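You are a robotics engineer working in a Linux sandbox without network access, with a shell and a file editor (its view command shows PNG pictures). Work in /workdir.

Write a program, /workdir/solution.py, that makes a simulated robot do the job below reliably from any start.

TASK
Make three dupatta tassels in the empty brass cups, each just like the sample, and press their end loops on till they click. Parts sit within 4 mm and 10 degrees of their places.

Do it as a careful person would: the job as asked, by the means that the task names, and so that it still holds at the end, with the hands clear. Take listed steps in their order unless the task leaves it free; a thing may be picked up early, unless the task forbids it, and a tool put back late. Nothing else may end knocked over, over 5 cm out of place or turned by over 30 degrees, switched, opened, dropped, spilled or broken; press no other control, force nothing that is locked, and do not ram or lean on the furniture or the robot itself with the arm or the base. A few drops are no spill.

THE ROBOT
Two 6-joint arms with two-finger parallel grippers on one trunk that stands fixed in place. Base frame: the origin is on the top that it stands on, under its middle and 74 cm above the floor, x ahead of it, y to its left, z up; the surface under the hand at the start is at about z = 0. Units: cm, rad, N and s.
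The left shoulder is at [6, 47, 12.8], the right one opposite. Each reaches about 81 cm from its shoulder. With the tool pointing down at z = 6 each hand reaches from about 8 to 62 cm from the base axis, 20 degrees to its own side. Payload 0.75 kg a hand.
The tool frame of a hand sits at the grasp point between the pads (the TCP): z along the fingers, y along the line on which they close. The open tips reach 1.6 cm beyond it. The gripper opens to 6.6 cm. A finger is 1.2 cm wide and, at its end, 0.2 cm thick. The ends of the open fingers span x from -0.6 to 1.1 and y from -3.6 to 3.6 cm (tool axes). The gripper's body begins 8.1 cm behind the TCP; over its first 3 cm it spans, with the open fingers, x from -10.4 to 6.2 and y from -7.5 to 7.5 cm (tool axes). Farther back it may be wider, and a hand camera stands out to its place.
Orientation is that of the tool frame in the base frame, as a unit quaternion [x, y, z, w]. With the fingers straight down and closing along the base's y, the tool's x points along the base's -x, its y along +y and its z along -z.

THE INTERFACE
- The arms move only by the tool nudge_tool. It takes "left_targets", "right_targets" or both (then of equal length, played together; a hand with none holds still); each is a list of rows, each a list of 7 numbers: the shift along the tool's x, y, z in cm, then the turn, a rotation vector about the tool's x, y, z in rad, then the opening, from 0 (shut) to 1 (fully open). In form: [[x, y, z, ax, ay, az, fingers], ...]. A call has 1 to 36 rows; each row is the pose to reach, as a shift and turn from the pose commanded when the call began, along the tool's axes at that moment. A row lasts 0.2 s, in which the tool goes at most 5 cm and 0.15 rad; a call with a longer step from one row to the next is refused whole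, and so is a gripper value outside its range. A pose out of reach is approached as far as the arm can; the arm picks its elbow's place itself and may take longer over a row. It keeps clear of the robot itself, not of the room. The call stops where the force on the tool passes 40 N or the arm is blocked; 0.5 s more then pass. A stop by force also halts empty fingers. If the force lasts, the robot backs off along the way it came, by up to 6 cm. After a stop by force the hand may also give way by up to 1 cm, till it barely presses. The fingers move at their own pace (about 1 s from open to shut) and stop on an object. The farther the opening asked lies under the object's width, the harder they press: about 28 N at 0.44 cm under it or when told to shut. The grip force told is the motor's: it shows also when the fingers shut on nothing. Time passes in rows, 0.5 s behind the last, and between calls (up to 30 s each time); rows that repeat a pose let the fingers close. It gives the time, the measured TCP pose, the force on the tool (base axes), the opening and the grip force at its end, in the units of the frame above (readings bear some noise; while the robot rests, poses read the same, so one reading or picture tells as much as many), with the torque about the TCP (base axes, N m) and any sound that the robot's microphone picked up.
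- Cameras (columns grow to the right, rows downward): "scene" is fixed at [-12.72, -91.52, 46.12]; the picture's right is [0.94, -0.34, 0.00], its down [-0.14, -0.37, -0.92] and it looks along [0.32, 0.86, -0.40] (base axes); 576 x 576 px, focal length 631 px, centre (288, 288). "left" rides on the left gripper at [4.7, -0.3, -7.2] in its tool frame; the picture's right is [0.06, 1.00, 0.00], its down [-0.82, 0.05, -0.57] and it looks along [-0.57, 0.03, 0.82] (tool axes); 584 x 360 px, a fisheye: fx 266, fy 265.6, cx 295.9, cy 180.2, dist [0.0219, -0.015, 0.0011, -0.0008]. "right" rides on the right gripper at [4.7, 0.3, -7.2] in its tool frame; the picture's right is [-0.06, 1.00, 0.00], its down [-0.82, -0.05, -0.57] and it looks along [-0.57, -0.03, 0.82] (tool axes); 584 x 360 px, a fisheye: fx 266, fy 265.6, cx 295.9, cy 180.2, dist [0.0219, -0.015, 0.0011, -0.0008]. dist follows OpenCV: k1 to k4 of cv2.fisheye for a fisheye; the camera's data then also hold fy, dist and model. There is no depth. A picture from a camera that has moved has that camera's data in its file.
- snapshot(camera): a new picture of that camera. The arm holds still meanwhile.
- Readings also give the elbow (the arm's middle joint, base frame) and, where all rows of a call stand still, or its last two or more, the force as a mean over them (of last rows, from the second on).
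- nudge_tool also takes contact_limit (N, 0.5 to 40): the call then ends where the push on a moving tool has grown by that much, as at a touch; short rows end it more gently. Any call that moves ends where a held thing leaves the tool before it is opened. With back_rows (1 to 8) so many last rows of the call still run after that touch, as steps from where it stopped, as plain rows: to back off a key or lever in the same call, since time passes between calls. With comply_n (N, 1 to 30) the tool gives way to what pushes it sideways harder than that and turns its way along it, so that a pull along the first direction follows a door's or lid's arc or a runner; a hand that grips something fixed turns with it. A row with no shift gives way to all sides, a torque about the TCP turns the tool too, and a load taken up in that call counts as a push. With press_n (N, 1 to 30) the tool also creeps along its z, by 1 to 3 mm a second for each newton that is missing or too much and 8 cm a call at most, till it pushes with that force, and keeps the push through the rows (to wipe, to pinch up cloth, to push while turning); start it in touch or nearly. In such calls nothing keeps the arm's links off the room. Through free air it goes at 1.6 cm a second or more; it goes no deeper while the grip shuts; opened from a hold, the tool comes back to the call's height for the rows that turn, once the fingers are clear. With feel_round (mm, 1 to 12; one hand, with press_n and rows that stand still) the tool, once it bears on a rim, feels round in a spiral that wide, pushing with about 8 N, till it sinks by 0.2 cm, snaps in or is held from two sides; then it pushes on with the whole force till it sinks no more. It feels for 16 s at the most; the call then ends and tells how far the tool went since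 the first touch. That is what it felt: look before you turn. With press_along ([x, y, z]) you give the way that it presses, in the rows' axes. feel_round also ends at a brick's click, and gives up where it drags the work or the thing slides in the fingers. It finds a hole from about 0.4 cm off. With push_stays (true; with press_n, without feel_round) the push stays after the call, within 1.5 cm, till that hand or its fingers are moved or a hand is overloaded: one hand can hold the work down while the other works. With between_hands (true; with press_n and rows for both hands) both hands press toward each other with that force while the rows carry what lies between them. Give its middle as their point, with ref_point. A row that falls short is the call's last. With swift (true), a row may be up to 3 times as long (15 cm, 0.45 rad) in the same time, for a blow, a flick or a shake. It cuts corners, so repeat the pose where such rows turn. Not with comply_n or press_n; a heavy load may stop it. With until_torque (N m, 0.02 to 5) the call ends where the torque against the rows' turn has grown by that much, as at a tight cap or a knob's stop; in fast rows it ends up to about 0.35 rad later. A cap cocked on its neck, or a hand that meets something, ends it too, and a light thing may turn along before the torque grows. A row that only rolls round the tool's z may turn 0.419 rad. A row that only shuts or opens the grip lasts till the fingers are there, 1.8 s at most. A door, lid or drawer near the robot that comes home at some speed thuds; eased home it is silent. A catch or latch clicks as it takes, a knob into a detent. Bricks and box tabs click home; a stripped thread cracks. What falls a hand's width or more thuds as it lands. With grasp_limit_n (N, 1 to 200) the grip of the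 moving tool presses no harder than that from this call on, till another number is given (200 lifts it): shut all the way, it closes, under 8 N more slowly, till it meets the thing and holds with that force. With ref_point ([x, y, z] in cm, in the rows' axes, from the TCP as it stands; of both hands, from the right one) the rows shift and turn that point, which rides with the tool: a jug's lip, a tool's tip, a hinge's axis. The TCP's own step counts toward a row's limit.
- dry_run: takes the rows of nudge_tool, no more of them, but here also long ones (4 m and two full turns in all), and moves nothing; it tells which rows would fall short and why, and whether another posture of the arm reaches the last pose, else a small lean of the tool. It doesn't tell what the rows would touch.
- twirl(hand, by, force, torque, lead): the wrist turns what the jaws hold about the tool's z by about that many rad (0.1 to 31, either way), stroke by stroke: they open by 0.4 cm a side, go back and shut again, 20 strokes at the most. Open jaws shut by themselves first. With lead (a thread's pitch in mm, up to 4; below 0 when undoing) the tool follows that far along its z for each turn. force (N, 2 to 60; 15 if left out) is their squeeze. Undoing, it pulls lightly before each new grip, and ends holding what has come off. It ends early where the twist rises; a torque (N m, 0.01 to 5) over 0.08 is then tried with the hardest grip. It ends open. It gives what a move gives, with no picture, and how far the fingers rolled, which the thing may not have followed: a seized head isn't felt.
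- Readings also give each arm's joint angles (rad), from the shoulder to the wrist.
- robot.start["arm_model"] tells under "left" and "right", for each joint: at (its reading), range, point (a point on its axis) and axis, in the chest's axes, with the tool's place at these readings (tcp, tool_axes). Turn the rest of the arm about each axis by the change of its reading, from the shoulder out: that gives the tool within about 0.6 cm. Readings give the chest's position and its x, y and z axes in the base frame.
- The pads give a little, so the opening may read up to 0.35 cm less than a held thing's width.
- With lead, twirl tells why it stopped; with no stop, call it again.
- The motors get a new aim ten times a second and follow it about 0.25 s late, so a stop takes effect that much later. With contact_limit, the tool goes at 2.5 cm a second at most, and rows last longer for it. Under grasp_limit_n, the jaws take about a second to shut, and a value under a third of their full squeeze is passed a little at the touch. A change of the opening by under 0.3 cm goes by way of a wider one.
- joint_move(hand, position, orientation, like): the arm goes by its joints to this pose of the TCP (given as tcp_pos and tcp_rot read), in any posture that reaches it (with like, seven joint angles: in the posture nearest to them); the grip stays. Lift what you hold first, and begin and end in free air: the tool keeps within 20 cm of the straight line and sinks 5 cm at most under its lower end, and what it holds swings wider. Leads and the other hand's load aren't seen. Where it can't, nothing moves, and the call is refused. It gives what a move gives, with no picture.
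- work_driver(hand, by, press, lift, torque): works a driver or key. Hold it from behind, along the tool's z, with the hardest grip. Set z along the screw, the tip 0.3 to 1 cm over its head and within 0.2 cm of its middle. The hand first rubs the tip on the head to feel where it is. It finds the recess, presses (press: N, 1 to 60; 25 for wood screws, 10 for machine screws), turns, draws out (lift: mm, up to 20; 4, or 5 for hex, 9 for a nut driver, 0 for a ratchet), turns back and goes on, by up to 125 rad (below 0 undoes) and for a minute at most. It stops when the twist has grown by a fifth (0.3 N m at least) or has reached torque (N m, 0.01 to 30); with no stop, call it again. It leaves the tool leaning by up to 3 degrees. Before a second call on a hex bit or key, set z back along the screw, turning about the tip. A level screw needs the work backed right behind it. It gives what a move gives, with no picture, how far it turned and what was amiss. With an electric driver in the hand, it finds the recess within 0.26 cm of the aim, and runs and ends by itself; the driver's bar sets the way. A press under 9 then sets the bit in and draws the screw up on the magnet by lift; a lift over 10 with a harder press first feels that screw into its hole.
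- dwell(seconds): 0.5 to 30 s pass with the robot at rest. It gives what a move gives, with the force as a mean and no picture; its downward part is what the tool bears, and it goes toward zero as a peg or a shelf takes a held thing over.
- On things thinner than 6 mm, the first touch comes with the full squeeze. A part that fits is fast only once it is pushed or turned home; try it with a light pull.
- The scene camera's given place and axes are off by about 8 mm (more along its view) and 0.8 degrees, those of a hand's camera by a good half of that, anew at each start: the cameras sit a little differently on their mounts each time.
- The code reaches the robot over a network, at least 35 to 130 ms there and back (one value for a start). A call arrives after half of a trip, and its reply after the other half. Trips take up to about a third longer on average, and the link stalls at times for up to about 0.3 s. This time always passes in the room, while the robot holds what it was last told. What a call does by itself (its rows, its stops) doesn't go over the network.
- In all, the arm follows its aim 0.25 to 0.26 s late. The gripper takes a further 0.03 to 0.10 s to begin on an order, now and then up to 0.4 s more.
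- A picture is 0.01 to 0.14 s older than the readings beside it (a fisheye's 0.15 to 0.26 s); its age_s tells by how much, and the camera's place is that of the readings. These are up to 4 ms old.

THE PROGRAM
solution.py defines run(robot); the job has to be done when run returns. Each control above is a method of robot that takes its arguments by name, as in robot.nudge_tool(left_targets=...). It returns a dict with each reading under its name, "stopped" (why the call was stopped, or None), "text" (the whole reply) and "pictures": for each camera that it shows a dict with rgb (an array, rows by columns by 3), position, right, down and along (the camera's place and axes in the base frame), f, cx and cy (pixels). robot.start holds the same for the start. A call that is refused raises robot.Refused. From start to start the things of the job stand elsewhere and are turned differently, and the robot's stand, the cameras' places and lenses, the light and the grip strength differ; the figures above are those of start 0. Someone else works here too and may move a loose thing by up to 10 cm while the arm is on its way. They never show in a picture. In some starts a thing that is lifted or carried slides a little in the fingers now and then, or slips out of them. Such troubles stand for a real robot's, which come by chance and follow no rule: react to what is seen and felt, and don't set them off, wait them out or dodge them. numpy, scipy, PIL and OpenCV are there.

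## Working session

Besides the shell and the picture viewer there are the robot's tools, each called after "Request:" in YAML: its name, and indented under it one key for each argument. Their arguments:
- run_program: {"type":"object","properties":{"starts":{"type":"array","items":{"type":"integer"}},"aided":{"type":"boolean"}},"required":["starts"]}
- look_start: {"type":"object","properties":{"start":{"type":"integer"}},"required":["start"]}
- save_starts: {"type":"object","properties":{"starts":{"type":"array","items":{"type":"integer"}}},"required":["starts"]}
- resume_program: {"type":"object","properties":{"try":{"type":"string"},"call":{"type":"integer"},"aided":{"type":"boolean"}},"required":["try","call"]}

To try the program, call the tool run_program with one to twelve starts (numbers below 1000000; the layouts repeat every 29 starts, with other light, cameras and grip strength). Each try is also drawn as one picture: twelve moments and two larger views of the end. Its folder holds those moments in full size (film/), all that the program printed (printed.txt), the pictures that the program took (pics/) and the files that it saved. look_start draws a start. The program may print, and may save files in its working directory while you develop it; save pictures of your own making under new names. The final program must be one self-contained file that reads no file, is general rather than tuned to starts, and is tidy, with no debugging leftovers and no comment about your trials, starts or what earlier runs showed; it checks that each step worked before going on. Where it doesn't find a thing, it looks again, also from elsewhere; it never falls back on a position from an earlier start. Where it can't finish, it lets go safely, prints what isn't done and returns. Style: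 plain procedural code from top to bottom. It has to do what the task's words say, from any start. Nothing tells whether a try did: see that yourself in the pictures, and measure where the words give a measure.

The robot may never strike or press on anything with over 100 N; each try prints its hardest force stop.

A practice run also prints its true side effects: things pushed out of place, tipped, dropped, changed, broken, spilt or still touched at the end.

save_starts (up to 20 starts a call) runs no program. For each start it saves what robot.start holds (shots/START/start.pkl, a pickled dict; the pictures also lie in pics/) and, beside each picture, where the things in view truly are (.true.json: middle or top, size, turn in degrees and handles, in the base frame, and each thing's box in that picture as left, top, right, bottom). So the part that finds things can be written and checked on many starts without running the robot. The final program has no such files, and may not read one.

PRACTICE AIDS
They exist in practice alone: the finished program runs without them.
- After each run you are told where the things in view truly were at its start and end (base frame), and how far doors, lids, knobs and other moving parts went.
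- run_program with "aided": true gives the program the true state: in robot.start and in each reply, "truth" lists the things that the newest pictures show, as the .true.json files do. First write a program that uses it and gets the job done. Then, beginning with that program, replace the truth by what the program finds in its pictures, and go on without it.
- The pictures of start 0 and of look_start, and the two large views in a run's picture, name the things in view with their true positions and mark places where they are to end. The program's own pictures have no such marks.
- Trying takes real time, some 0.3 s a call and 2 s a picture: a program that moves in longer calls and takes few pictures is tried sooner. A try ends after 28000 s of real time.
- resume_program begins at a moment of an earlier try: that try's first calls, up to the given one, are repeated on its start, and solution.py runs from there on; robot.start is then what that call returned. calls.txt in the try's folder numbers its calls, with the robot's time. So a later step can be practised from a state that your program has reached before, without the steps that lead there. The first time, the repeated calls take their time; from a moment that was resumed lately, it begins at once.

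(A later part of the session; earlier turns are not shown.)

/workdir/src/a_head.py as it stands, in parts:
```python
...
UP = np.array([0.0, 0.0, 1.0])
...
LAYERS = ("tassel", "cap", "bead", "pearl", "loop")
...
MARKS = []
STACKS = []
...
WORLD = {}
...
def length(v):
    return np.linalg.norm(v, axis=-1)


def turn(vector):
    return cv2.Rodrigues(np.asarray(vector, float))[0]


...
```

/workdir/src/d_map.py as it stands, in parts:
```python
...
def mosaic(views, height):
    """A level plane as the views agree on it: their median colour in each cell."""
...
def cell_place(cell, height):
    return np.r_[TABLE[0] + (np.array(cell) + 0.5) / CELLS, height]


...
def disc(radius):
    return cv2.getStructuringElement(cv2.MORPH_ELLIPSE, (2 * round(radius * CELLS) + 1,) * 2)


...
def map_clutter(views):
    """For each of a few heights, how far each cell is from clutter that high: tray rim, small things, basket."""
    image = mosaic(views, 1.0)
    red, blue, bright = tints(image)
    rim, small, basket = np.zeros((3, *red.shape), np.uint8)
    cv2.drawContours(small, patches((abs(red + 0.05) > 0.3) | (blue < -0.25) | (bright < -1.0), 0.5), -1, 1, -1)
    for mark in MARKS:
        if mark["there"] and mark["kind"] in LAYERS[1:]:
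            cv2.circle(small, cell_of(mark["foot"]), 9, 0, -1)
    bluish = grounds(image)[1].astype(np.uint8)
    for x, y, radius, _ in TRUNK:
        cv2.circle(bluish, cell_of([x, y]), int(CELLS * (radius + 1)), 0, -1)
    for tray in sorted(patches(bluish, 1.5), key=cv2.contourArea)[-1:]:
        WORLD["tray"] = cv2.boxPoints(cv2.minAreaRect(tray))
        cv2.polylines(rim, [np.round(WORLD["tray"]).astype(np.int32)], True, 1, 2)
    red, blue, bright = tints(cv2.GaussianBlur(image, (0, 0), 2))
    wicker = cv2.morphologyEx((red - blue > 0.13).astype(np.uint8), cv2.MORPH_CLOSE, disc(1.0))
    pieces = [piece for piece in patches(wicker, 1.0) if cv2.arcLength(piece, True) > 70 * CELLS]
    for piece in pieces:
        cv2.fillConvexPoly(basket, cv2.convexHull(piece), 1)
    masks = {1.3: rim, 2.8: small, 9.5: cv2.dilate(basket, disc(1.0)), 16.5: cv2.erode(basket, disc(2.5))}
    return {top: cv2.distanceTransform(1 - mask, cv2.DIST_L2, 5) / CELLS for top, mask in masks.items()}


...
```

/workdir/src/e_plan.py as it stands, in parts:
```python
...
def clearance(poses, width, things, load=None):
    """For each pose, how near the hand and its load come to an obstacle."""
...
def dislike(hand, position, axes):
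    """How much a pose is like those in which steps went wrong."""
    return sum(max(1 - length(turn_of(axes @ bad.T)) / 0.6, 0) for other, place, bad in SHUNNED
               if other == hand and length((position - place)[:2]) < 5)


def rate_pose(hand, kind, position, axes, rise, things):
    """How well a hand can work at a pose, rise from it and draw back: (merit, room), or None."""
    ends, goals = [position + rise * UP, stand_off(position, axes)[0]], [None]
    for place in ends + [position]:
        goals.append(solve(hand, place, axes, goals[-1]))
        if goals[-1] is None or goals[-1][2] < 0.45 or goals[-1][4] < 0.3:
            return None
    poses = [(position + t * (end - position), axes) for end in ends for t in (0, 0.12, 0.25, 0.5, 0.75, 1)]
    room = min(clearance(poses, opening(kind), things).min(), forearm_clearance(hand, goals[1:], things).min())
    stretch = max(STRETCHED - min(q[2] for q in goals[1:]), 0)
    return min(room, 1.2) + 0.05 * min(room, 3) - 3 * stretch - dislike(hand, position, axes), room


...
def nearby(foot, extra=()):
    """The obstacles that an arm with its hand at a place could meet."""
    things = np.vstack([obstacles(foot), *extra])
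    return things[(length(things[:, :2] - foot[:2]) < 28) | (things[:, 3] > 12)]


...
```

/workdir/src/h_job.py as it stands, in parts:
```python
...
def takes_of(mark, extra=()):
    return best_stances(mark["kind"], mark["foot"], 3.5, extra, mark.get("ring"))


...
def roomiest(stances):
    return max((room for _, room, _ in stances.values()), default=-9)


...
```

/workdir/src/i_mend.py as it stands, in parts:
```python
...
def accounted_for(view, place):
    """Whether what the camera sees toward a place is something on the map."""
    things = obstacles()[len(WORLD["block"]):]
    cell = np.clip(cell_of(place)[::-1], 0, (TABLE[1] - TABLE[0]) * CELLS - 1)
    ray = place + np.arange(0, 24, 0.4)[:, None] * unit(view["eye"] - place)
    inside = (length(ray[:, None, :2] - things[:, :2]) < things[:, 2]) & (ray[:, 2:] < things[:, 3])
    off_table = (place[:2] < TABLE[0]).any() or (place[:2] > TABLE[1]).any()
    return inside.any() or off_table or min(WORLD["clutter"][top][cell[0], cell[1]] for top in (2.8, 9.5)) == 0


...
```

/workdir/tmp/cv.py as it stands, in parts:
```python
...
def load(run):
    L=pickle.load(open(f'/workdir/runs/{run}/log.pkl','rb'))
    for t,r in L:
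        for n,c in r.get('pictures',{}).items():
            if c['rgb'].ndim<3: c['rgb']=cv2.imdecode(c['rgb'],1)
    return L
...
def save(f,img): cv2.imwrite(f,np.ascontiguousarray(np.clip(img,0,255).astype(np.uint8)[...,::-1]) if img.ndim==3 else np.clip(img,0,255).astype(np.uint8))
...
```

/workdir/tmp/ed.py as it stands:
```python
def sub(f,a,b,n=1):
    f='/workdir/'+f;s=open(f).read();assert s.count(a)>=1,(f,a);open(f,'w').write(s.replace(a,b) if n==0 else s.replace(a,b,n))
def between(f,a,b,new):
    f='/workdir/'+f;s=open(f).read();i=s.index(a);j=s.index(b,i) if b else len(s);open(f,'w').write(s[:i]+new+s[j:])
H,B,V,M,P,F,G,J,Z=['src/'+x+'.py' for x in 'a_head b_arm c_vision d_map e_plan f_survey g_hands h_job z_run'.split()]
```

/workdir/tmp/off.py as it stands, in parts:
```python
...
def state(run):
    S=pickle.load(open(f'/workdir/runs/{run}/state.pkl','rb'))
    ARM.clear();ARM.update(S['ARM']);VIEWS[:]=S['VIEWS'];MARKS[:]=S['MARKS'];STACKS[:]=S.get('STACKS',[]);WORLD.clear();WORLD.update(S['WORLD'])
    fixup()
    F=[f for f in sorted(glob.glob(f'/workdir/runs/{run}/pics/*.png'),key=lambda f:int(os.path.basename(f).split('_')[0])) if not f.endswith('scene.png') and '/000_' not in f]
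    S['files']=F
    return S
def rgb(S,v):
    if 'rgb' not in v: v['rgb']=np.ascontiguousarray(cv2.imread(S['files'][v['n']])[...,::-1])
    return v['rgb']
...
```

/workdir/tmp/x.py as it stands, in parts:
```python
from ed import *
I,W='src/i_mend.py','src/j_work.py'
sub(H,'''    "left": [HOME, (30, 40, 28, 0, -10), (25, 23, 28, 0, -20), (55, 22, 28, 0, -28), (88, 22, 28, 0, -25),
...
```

View /workdir/tmp/a.png

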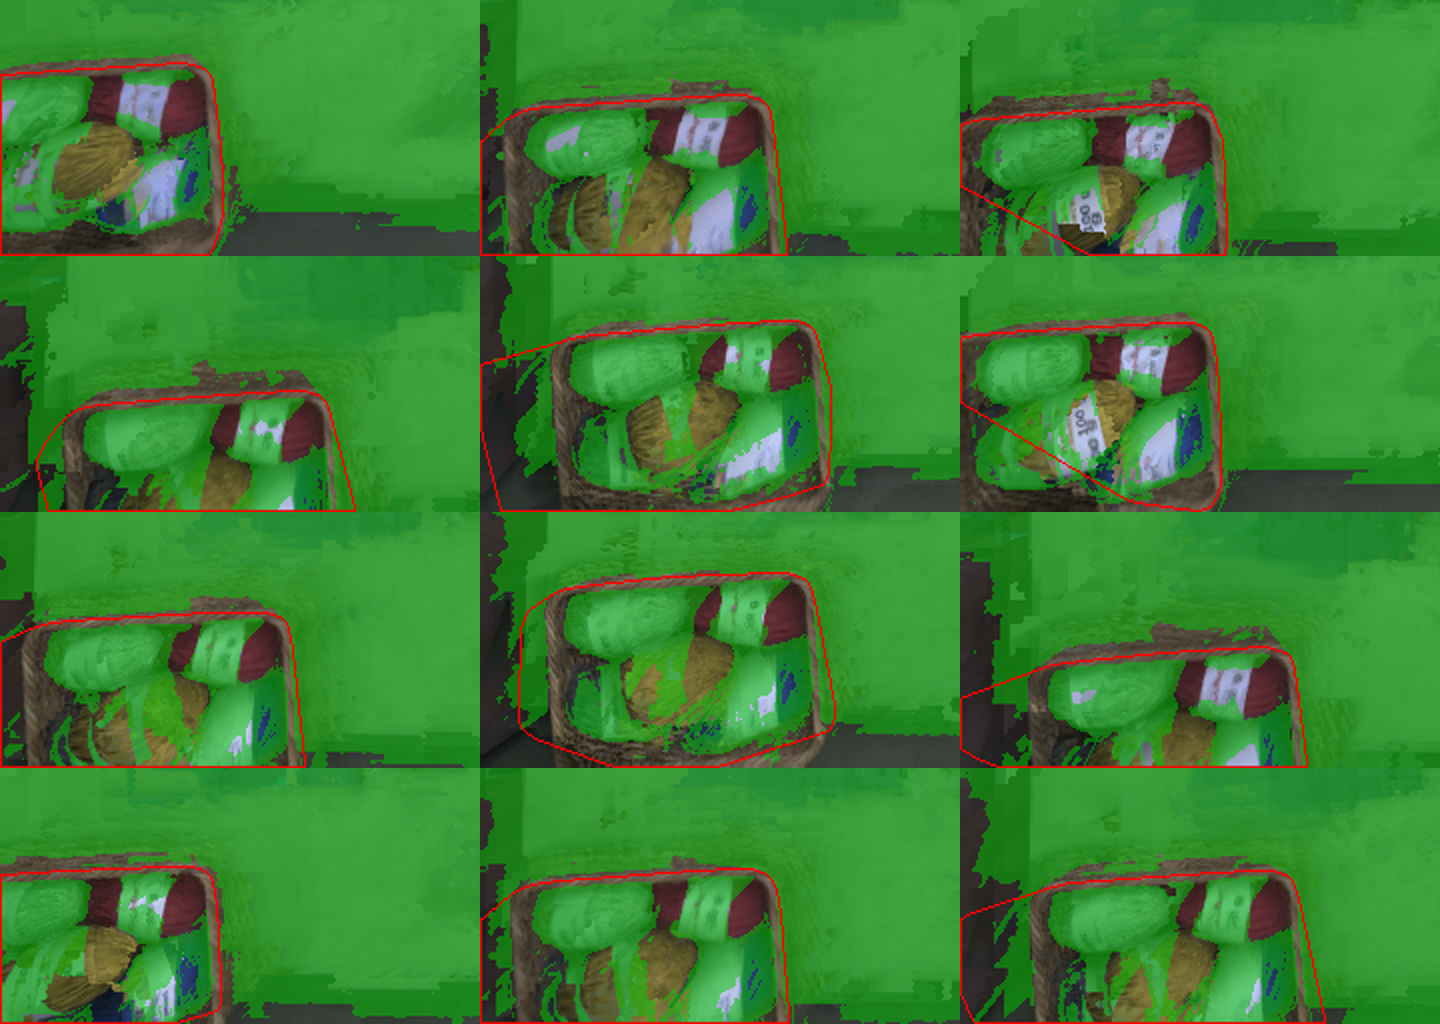

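```bash
cd /workdir/tmp; cp -r ../src src_v8; cat > y5.py <<'E'
from off import *
import warnings;warnings.simplefilter('ignore')
np.set_printoptions(suppress=True,precision=2,linewidth=200,legacy='1.25')
for d in sorted(glob.glob('/workdir/runs/021_*')+glob.glob('/workdir/runs/020_*')):
    run=os.path.basename(d)
    S=state(run)
    T=[t for t in S['TRUTH'] if 'tray' in t['name']]
    if not T or 'tray' not in WORLD: print(run,'tray',len(T),'tray' in WORLD);continue
    t=T[0]
    P=np.array([cell_place(p[::-1],0) for p in WORLD['tray']])[:,:2]
    R=turn(UP*np.radians(t['yaw']))[:2,:2]
    Q=(P-t['centre'][:2])@R
    print(run,t['centre'],t['size'],t['yaw'],t['foot_top_z'],'half',np.abs(Q).mean(0)-np.array(t['size'][:2])/2,'mid',Q.mean(0),'spread',np.abs(Q).std(0))
E
python3 y5.py; sed -n '/MOVE cap/,$p' ../runs/021_start27/out.txt | grep -vE '^   sink|^   centre' | cut -c1-170 | sed -n '40,110p'
```

```text
020_start11 [35.5, -30.0, 0.6] [25.0, 22.0, 1.1] -90.0 [0.0, 1.1] half [-0.13 -0.12] mid [-0.25 -0.  ] spread [0.25 0.  ]
020_start12 tray 0 True
020_start13 [25.5, -30.0, 0.6] [25.0, 22.0, 1.1] -90.0 [0.0, 1.1] half [-0.16 -0.14] mid [0.3  0.43] spread [0.34 0.47]
020_start15 [35.5, -20.0, 0.6] [25.0, 22.0, 1.1] -90.0 [0.0, 1.1] half [-0.25 -0.12] mid [0.88 0.25] spread [0.88 0.25]
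020_start17 [30.5, -25.0, 0.6] [25.0, 22.0, 1.1] -90.0 [0.0, 1.1] half [-0.12 -0.25] mid [ 0.5  -0.12] spread [0.5  0.12]
020_start18 [35.5, -30.0, 0.6] [25.0, 22.0, 1.1] -90.0 [0.0, 1.1] half [-0.13 -0.12] mid [ 0.25 -0.25] spread [0.25 0.25]
020_start19 [25.5, -20.0, 0.6] [25.0, 22.0, 1.1] -90.0 [0.0, 1.1] half [-0.38 -0.12] mid [ 0.5  -0.25] spread [0.5  0.25]
020_start20 [18.4, -22.1, 0.6] [25.0, 22.0, 1.1] -103.0 [0.0, 1.1] half [-0.14 -0.35] mid [0.  0.5] spread [0.17 0.54]
020_start21 [25.5, -20.0, 0.6] [25.0, 22.0, 1.1] -90.0 [0.0, 1.1] half [-0.12 -0.25] mid [0.   0.12] spread [0.   0.12]
020_start23 [35.5, -30.0, 0.6] [25.0, 22.0, 1.1] -90.0 [0.0, 1.1] half [-0.13 -0.12] mid [-0.25 -0.5 ] spread [0.25 0.5 ]
020_start3 [25.5, -20.0, 0.6] [25.0, 22.0, 1.1] -90.0 [0.0, 1.1] half [-0.13 -0.13] mid [ 0.5 -0. ] spread [0.5 0. ]
020_start8 [25.5, -25.0, 0.6] [25.0, 22.0, 1.1] -90.0 [0.0, 1.1] half [-0.25 -0.25] mid [0.13 0.12] spread [0.13 0.12]
021_start24 [25.5, -35.0, 0.6] [25.0, 22.0, 1.1] -90.0 [0.0, 1.1] half [ 0.   -0.12] mid [0.12 0.  ] spread [0.12 0.  ]
021_start25 [30.5, -25.0, 0.6] [25.0, 22.0, 1.1] -90.0 [0.0, 1.1] half [-0.12 -0.12] mid [ 0.5  -0.75] spread [0.5  0.75]
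021_start26 [30.5, -30.0, 0.6] [25.0, 22.0, 1.1] -90.0 [0.0, 1.1] half [-0.5  -0.13] mid [0.13 0.25] spread [0.13 0.25]
021_start27 [36.1, -17.0, 0.6] [25.0, 22.0, 1.1] -85.0 [0.0, 1.1] half [-0.14 -0.04] mid [1.97 0.73] spread [2.   0.85]
021_start28 [25.5, -20.0, 0.6] [25.0, 22.0, 1.1] -90.0 [0.0, 1.1] half [-0.38 -0.  ] mid [-0.    0.37] spread [0.   0.37]
021_start30 [25.5, -30.0, 0.6] [25.0, 22.0, 1.1] -90.0 [0.0, 1.1] half [ 0.   -0.12] mid [0.12 0.5 ] spread [0.12 0.5 ]
021_start31 [30.5, -25.0, 0.6] [25.0, 22.0, 1.1] -90.0 [0.0, 1.1] half [-0.12 -0.12] mid [0.5 0. ] spread [0.5 0. ]
021_start34 [25.5, -20.0, 0.6] [25.0, 22.0, 1.1] -90.0 [0.0, 1.1] half [-0.25 -0.  ] mid [ 0.37 -0.13] spread [0.37 0.13]
021_start35 [35.5, -20.0, 0.6] [25.0, 22.0, 1.1] -90.0 [0.0, 1.1] half [-0.25 -0.12] mid [ 0.12 -0.75] spread [0.12 0.75]
021_start36 [30.5, -35.0, 0.6] [25.0, 22.0, 1.1] -90.0 [0.0, 1.1] half [ 0.   -0.12] mid [ 0.12 -0.5 ] spread [0.12 0.5 ]
021_start38 [30.5, -25.0, 0.6] [25.0, 22.0, 1.1] -90.0 [0.0, 1.1] half [-0.25 -0.12] mid [0.12 0.  ] spread [0.12 0.  ]
021_start51 [32.3, -18.8, 0.6] [25.0, 22.0, 1.1] -85.0 [0.0, 1.1] half [-0.34 -0.11] mid [0.23 0.05] spread [0.27 0.16]
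travel left 38
MOVE cap [27.19 10.81 -0.  ] to [37.02  2.49  1.8 ] right 18 rooms 3.3 4.4 headings [69.87 57.92] 280.1 call 184 pic 54
travel right 36
   sight cap (1.0, 1.0, 0.014, array([ 0.17, -0.74, -0.52], dtype=float32))
  located [-0.05 -0.1   0.  ] | T-e [ 0.46  0.49 -0.  ] tilt 0
   sight cap (0.96, 1.0, 0.014, array([ 0.17, -0.72, -0.66], dtype=float32))
  located [-0.02 -0.01 -0.  ] | T-e [0.48 0.5  0.  ] tilt 0
   sight cap (0.9, 1.0, 0.015, array([ 0.16, -0.69, -0.67], dtype=float32))
  located [0.01 0.03 0.  ] | T-e [0.47 0.47 0.  ] tilt 0
  gripped 2.55 off [-0.06 -0.61 -0.19] moved [-0.44  0.24 -0.02]
  grasp | T-e [0.42 0.49 0.02] tilt 1
  load [-0.02  0.01 -0.01] turned 3 match 0.95 width 2.56 | T-e [0.36 0.49 0.06] tilt 1
travel right 19
  load [-0. -0. -0.] turned 2 match 0.89 width 2.56 | T-e [0.48 0.55 0.12] tilt 1
   sight tassel (0.89, 0.45, -0.012, array([ 0.74,  0.26, -0.86], dtype=float32))
  located [-0.07  0.15  0.  ] | T-e [ 0.45  0.47 -0.05] tilt 0
  tip [-0.03 -0.11 12.9 ] guess [0.04 0.03 0.  ] 1.0 | T-tip [0.52 0.62] tilt 0
  hover [ 0.05  0.13 -0.07] | T-e [0.43 0.58 0.13] tilt 1
  entered [0.03 0.08 0.02] | T-e [0.46 0.53 0.08] tilt 1
MISSED cap [0.03 0.08 0.02] | T-e [0.46 0.53 0.08] tilt 1 call 210 pic 60
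   sight tassel (0.94, 0.45, -0.012, array([ 0.76,  0.26, -0.92], dtype=float32))
  located [-0.1  -0.16 -0.  ] | T-e [ 0.54  0.64 -0.5 ] tilt 0
  load [-0. -0. -0.] turned 2 match 0.93 width 2.56 | T-e [0.4  0.56 0.08] tilt 1
RENEW right [-0.    0.01 -0.03  0.    0.02  0.  ] call 214 pic 62
travel right 3
  load [0. 0. 0.] turned 2 match 0.88 width 2.56 | T-e [0.43 0.61 0.05] tilt 0
   sight tassel (0.89, 0.45, -0.013, array([ 0.71,  0.26, -0.83], dtype=float32))
  located [-0.06  0.19  0.  ] | T-e [ 0.43  0.44 -0.05] tilt 0
  tip [-0.01 -0.1  12.9 ] guess [0.05 0.06 0.  ] 1.0 | T-tip [0.5  0.61] tilt 0
  hover [ 0.05 -0.   -0.  ] | T-e [0.43 0.61 0.05] tilt 0
  entered [ 0.06  0.01 -0.53] | T-e [0.42 0.6  0.03] tilt 1
MISSED cap [ 0.06  0.01 -0.53] | T-e [0.42 0.6  0.03] tilt 1 call 228 pic 64
   sight tassel (0.89, 0.45, -0.017, array([ 0.83,  0.25, -0.95], dtype=float32))
  located [-0.1  -0.18 -0.  ] | T-e [ 0.53  0.63 -0.5 ] tilt 0
  load [-0. -0. -0.] turned 2 match 0.95 width 2.56 | T-e [0.42 0.6  0.07] tilt 1
travel right 3
  load [0. 0. 0.] turned 2 match 0.9 width 2.56 | T-e [0.37 0.58 0.05] tilt 1
   sight tassel (0.89, 0.45, -0.012, array([ 0.73,  0.26, -0.85], dtype=float32))
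  located [-0.05  0.17  0.  ] | T-e [ 0.43  0.46 -0.05] tilt 0
  tip [-0.01 -0.1  12.9 ] guess [0.06 0.05 0.  ] 1.0 | T-tip [0.49 0.61] tilt 0
  hover [-0.02  0.02 -0.08] | T-e [0.41 0.56 0.04] tilt 1
  entered [-0.24 -0.18 -1.51] | T-e [0.42 0.55 0.11] tilt 1
  load [-0.  0. -0.] turned 4 match 0.95 width 2.56 | T-e [0.42 0.55 0.11] tilt 1
   sight tassel (0.89, 0.45, -0.012, array([ 0.8 ,  0.25, -0.98], dtype=float32))
  located [-0.11 -0.08  0.  ] | T-e [0.34 0.44 0.05] tilt 2
  pin moved [-0.38 -0.27  0.  ]
  seated [0.09 0.11 0.01] | T-e [0.5  0.61 0.09] tilt 1
   sight cap (0.88, 1.0, 0.005, array([ 0.17, -0.71, -0.45], dtype=float32))
  located [ 0.1  -0.08  0.  ] | T-e [ 0.38  0.68 -0.  ] tilt 0
travel right 27
MOVE cap [27.76 -9.02  0.34] to [37.08  9.49  1.8 ] left 18 rooms -0.2 1.3 headings [-53.77 -50.36] 362.4 call 254 pic 69
travel left 34
   sight cap (0.92, 1.0, 0.004, array([ 0.11, -0.59, -0.87], dtype=float32))
  located [-0.04  0.05  0.06] | T-e [0.58 0.47 0.  ] tilt 0
   sight cap (0.89, 1.0, -0.0, array([ 0.11, -0.61, -0.97], dtype=float32))
  located [0.03 0.05 0.  ] | T-e [0.55 0.42 0.  ] tilt 0
   sight cap (0.82, 1.0, -0.001, array([ 0.1 , -0.53, -1.01], dtype=float32))
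  located [ 0.02 -0.13  0.  ] | T-e [ 0.53  0.45 -0.  ] tilt 0
  gripped 0.0 off [ 0.24 -0.02  1.16] moved [-0.03  0.11  0.74]
TROUBLE the fingers did not close on the cap 377.6 call 266 pic 72
Setback: the fingers did not close on the cap
MOVE cap [27.77 -9.05  0.4 ] to [37.08  9.49  1.8 ] left 18 rooms -0.2 1.3 headings [-98.78 -50.36] 381.2 call 269 pic 72
travel left 15
   sight cap (0.98, 1.0, 0.016, array([ 0.11, -0.6 , -0.94], dtype=float32))
  located [ 0.37 -0.59 -0.  ] | T-e [0.57 0.44 0.  ] tilt 0
   sight cap (0.94, 1.0, 0.004, array([ 0.12, -0.6 , -0.97], dtype=float32))
  located [0.03 0.04 0.  ] | T-e [ 0.53  0.4  -0.  ] tilt 0
   sight cap (0.9, 1.0, 0.01, array([ 0.1 , -0.57, -0.99], dtype=float32))
  located [ 0.01 -0.14 -0.  ] | T-e [ 0.52  0.45 -0.  ] tilt 0
  gripped 0.0 off [0.47 0.11 1.25] moved [-0.09 -0.04  0.87]
TROUBLE the fingers did not close on the cap 396.2 call 280 pic 75
```

```bash
cd /workdir/tmp; python3 - <<'E'
from ed import *
sub(M,"masks = {1.3: rim, 2.8: small, 9.5: cv2.dilate(basket, disc(1.0)), 16.5: cv2.erode(basket, disc(2.5))}",
"masks = {1.15: rim, 2.8: small, 8.8: cv2.dilate(basket, disc(1.75)), 11.5: basket, 16.5: cv2.erode(basket, disc(2.5))}")
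sub('src/i_mend.py',"for top in (2.8, 9.5)","for top in (2.8, 8.8)")
sub(P,"    return min(room, 1.2) + 0.05 * min(room, 3) - 3 * stretch - dislike(hand, position, axes), room",
"    merit = min(room, 1.2) + 0.05 * min(room, 3) + 2 * min(room - 0.3, 0)\n    return merit - 3 * stretch - dislike(hand, position, axes), room")
E
cat > y6.py <<'E'
from off import *
import warnings;warnings.simplefilter('ignore')
np.set_printoptions(suppress=True,precision=2,linewidth=200,legacy='1.25')
def surveyed(run):
    S=state(run)
    ck=min(int(os.path.basename(f)[2:-4]) for f in glob.glob(f'/workdir/runs/{run}/ck*.pkl'))
    C=pickle.load(open(f'/workdir/runs/{run}/ck{ck}.pkl','rb'))
    MARKS[:]=C['MARKS'];STACKS[:]=C['STACKS']
    V=S['ALL'][:23]
    for v in V: rgb(S,v)
    WORLD['clutter']=map_clutter(V)
    return S
if __name__=='__main__':
  for d in sorted(sum([glob.glob(f'/workdir/runs/{a}*') for a in sys.argv[1:]],[])):
    run=os.path.basename(d);S=surveyed(run);print('==',run)
    for m in MARKS:
        if m['there'] and m['kind'] in LAYERS:
            r=roomiest(takes_of(m));r2=r
            if m['kind']=='loop':
                t=min([t for t in S['TRUTH'] if t['name']=='end loop'],key=lambda t:length(np.array(t['centre'])-m['foot']))
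                m['ring']=np.radians(t['yaw']);r2=roomiest(takes_of(m))
            if r2<.8: print(m['kind'],m['foot'],round(r,2),round(r2,2))
E
time python3 y6.py 019 020 021; grep -h -B3 'gripped 2\.[45]' ../runs/02[01]*/out.txt | grep -E 'sink|centre' | sed 's/[][]//g' | awk '{print $4}' | sort -n | tail -12 | tr '\n' ' '
```

```text
0.07 0.07 0.08 0.08 0.08 0.08 0.09 0.09 0.1 0.1 0.1 0.13 Traceback (most recent call last):
  File "/workdir/tmp/y6.py", line 15, in <module>
    run=os.path.basename(d);S=surveyed(run);print('==',run)
                              ~~~~~~~~^^^^^
  File "/workdir/tmp/y6.py", line 6, in surveyed
    ck=min(int(os.path.basename(f)[2:-4]) for f in glob.glob(f'/workdir/runs/{run}/ck*.pkl'))
ValueError: min() iterable argument is empty

real	0m1.913s
user	0m1.314s
sys	0m0.231s
```

```bash
cd /workdir/tmp; ls -d ../runs/01[5-9]* | xargs -n1 basename | tr '\n' ' '; time python3 y6.py 020 021
```

```text
015_start15 016_start0 016_start11 016_start22 016_start4 016_start7 017_start1 017_start12 017_start13 017_start3 017_start8 017_start9 018_start1 018_start10 018_start14 018_start16 018_start3 018_start4 018_start8 018_start9 019_start0 019_start8 == 020_start11
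loop [ 47.83 -32.86   0.01] 0.3 0.3
loop [ 48.64 -39.1   -0.  ] 0.64 0.64
== 020_start12
== 020_start13
bead [ 16.86 -22.69   0.4 ] 0.75 0.75
== 020_start15
== 020_start17
bead [ 22.11 -22.94   0.41] 0.4 0.4
== 020_start18
== 020_start19
pearl [ 37.96 -30.47   0.  ] 0.53 0.53
loop [ 33.44 -34.29   0.  ] 0.81 0.34
== 020_start20
== 020_start21
pearl [ 34.25 -10.5    0.43] 0.54 0.54
loop [ 38.55 -30.4    0.02] 0.66 0.53
== 020_start23
== 020_start3
loop [ 35.33 -28.53   0.42] 0.48 0.48
== 020_start8
loop [ 30.8  -36.16   0.4 ] 0.48 0.48
bead [ 19.35 -44.41  -0.  ] 0.27 0.27
== 021_start24
loop [ 38.86 -36.32   0.  ] 0.8 0.8
loop [ 16.69 -24.16   0.42] 0.25 0.25
== 021_start25
bead [31.73 -9.29  0.02] 0.64 0.64
loop [ 38.91 -30.83   0.41] 0.97 0.45
tassel [38.22 19.76  0.81] -1.25 -1.25
tassel [41.63 24.47  0.8 ] -1.5 -1.5
tassel [45.08 29.17  0.8 ] -1.5 -1.5
== 021_start26
== 021_start27
cap [27.76 -9.02  0.34] -0.03 -0.03
== 021_start28
loop [ 38.69 -23.99   0.01] 0.35 -0.11
bead [ 38.34 -29.66  -0.01] 0.38 0.38
pearl [ 14.49 -36.22  -0.  ] 0.28 0.28
== 021_start30
loop [ 38.09 -25.71   0.02] 0.32 0.32
== 021_start31
== 021_start34
loop [ 16.46 -10.98   0.41] 0.97 0.74
bead [ 12.89 -25.    -0.  ] 0.58 0.58
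== 021_start35
bead [ 38.65 -33.85   0.  ] 0.6 0.6
== 021_start36
== 021_start38
loop [ 39.88 -27.29   0.41] 0.97 0.21
cap [  8.45 -33.41  -0.01] 0.18 0.18
== 021_start51
cap [40.76 -9.31  0.35] 0.41 0.41
real	4m45.484s
user	4m45.115s
sys	0m1.356s
```

```bash
cd /workdir/tmp; rm -f a.png; cat > y7.py <<'E'
from y6 import *
S=surveyed('021_start28')
m=[m for m in MARKS if m['kind']=='loop' and abs(m['foot'][1]+24)<1][0]
for n in (138,139):
    v=S['ALL'][n];print('executed',clearance([(v['tcp'],v['tool'])],2.55,nearby(m['foot'])))
for ring in (None,np.radians(100)):
    m['ring']=ring
    print([(h,round(np.degrees(t)),round(a,2),round(b,2),round(np.degrees(c))) for (h,t),(a,b,c) in takes_of(m).items()])
S=surveyed('021_start25')
V=S['ALL'][:23]
im=(np.clip(mosaic(V,1.0)*128,0,255)).astype(np.uint8)
for top,col in((8.8,(255,0,0)),(2.8,(0,255,0)),(1.15,(0,0,255))):
    c=cv2.findContours((WORLD['clutter'][top]==0).astype(np.uint8),cv2.RETR_LIST,cv2.CHAIN_APPROX_NONE)[0]
    cv2.drawContours(im,c,-1,col,1)
save('/workdir/tmp/a.png',cv2.resize(im,None,fx=2.5,fy=2.5,interpolation=cv2.INTER_CUBIC))
E
python3 y7.py; grep -E '^MOVE tassel' ../runs/021_start25/out.txt
```

```text
executed [-0.54]
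executed [-0.6]
[('right', 2, -4.53, -1.29, 35), ('right', 10, -3.05, -0.8, 35), ('right', 18, -0.51, 0.05, 20), ('right', 26, 0.23, 0.35, 5), ('right', 34, 0.14, 0.28, 5), ('right', 42, -0.42, 0.1, 5), ('right', -12, -1.61, -0.17, 145), ('right', -24, -1.6, -0.17, 145)]
[('right', 2, -5.2, -1.35, 145), ('right', 10, -3.52, -0.85, -40), ('right', 18, -1.3, -0.12, -40), ('right', 26, -1.26, -0.11, -40), ('right', 34, -1.85, -0.3, -40), ('right', 42, -1.91, -0.32, -40), ('right', -12, -1.61, -0.17, 145), ('right', -24, -1.6, -0.17, 145)]
MOVE tassel [38.22 19.76  0.81] to [32.02 -2.36  1.8 ] left 18 rooms -1.2 3.9 headings [-25.21 -62.2 ] 71.2 call 52 pic 23
MOVE tassel [45.08 29.17  0.8 ] to [32.12  4.64  1.8 ] left 18 rooms -1.2 3.9 headings [-54.52 -58.34] 133.7 call 81 pic 29
MOVE tassel [41.63 24.47  0.8 ] to [32.19 11.64  1.8 ] left 26 rooms -1.3 1.7 headings [-32.3  -53.47] 170.8 call 109 pic 35
```

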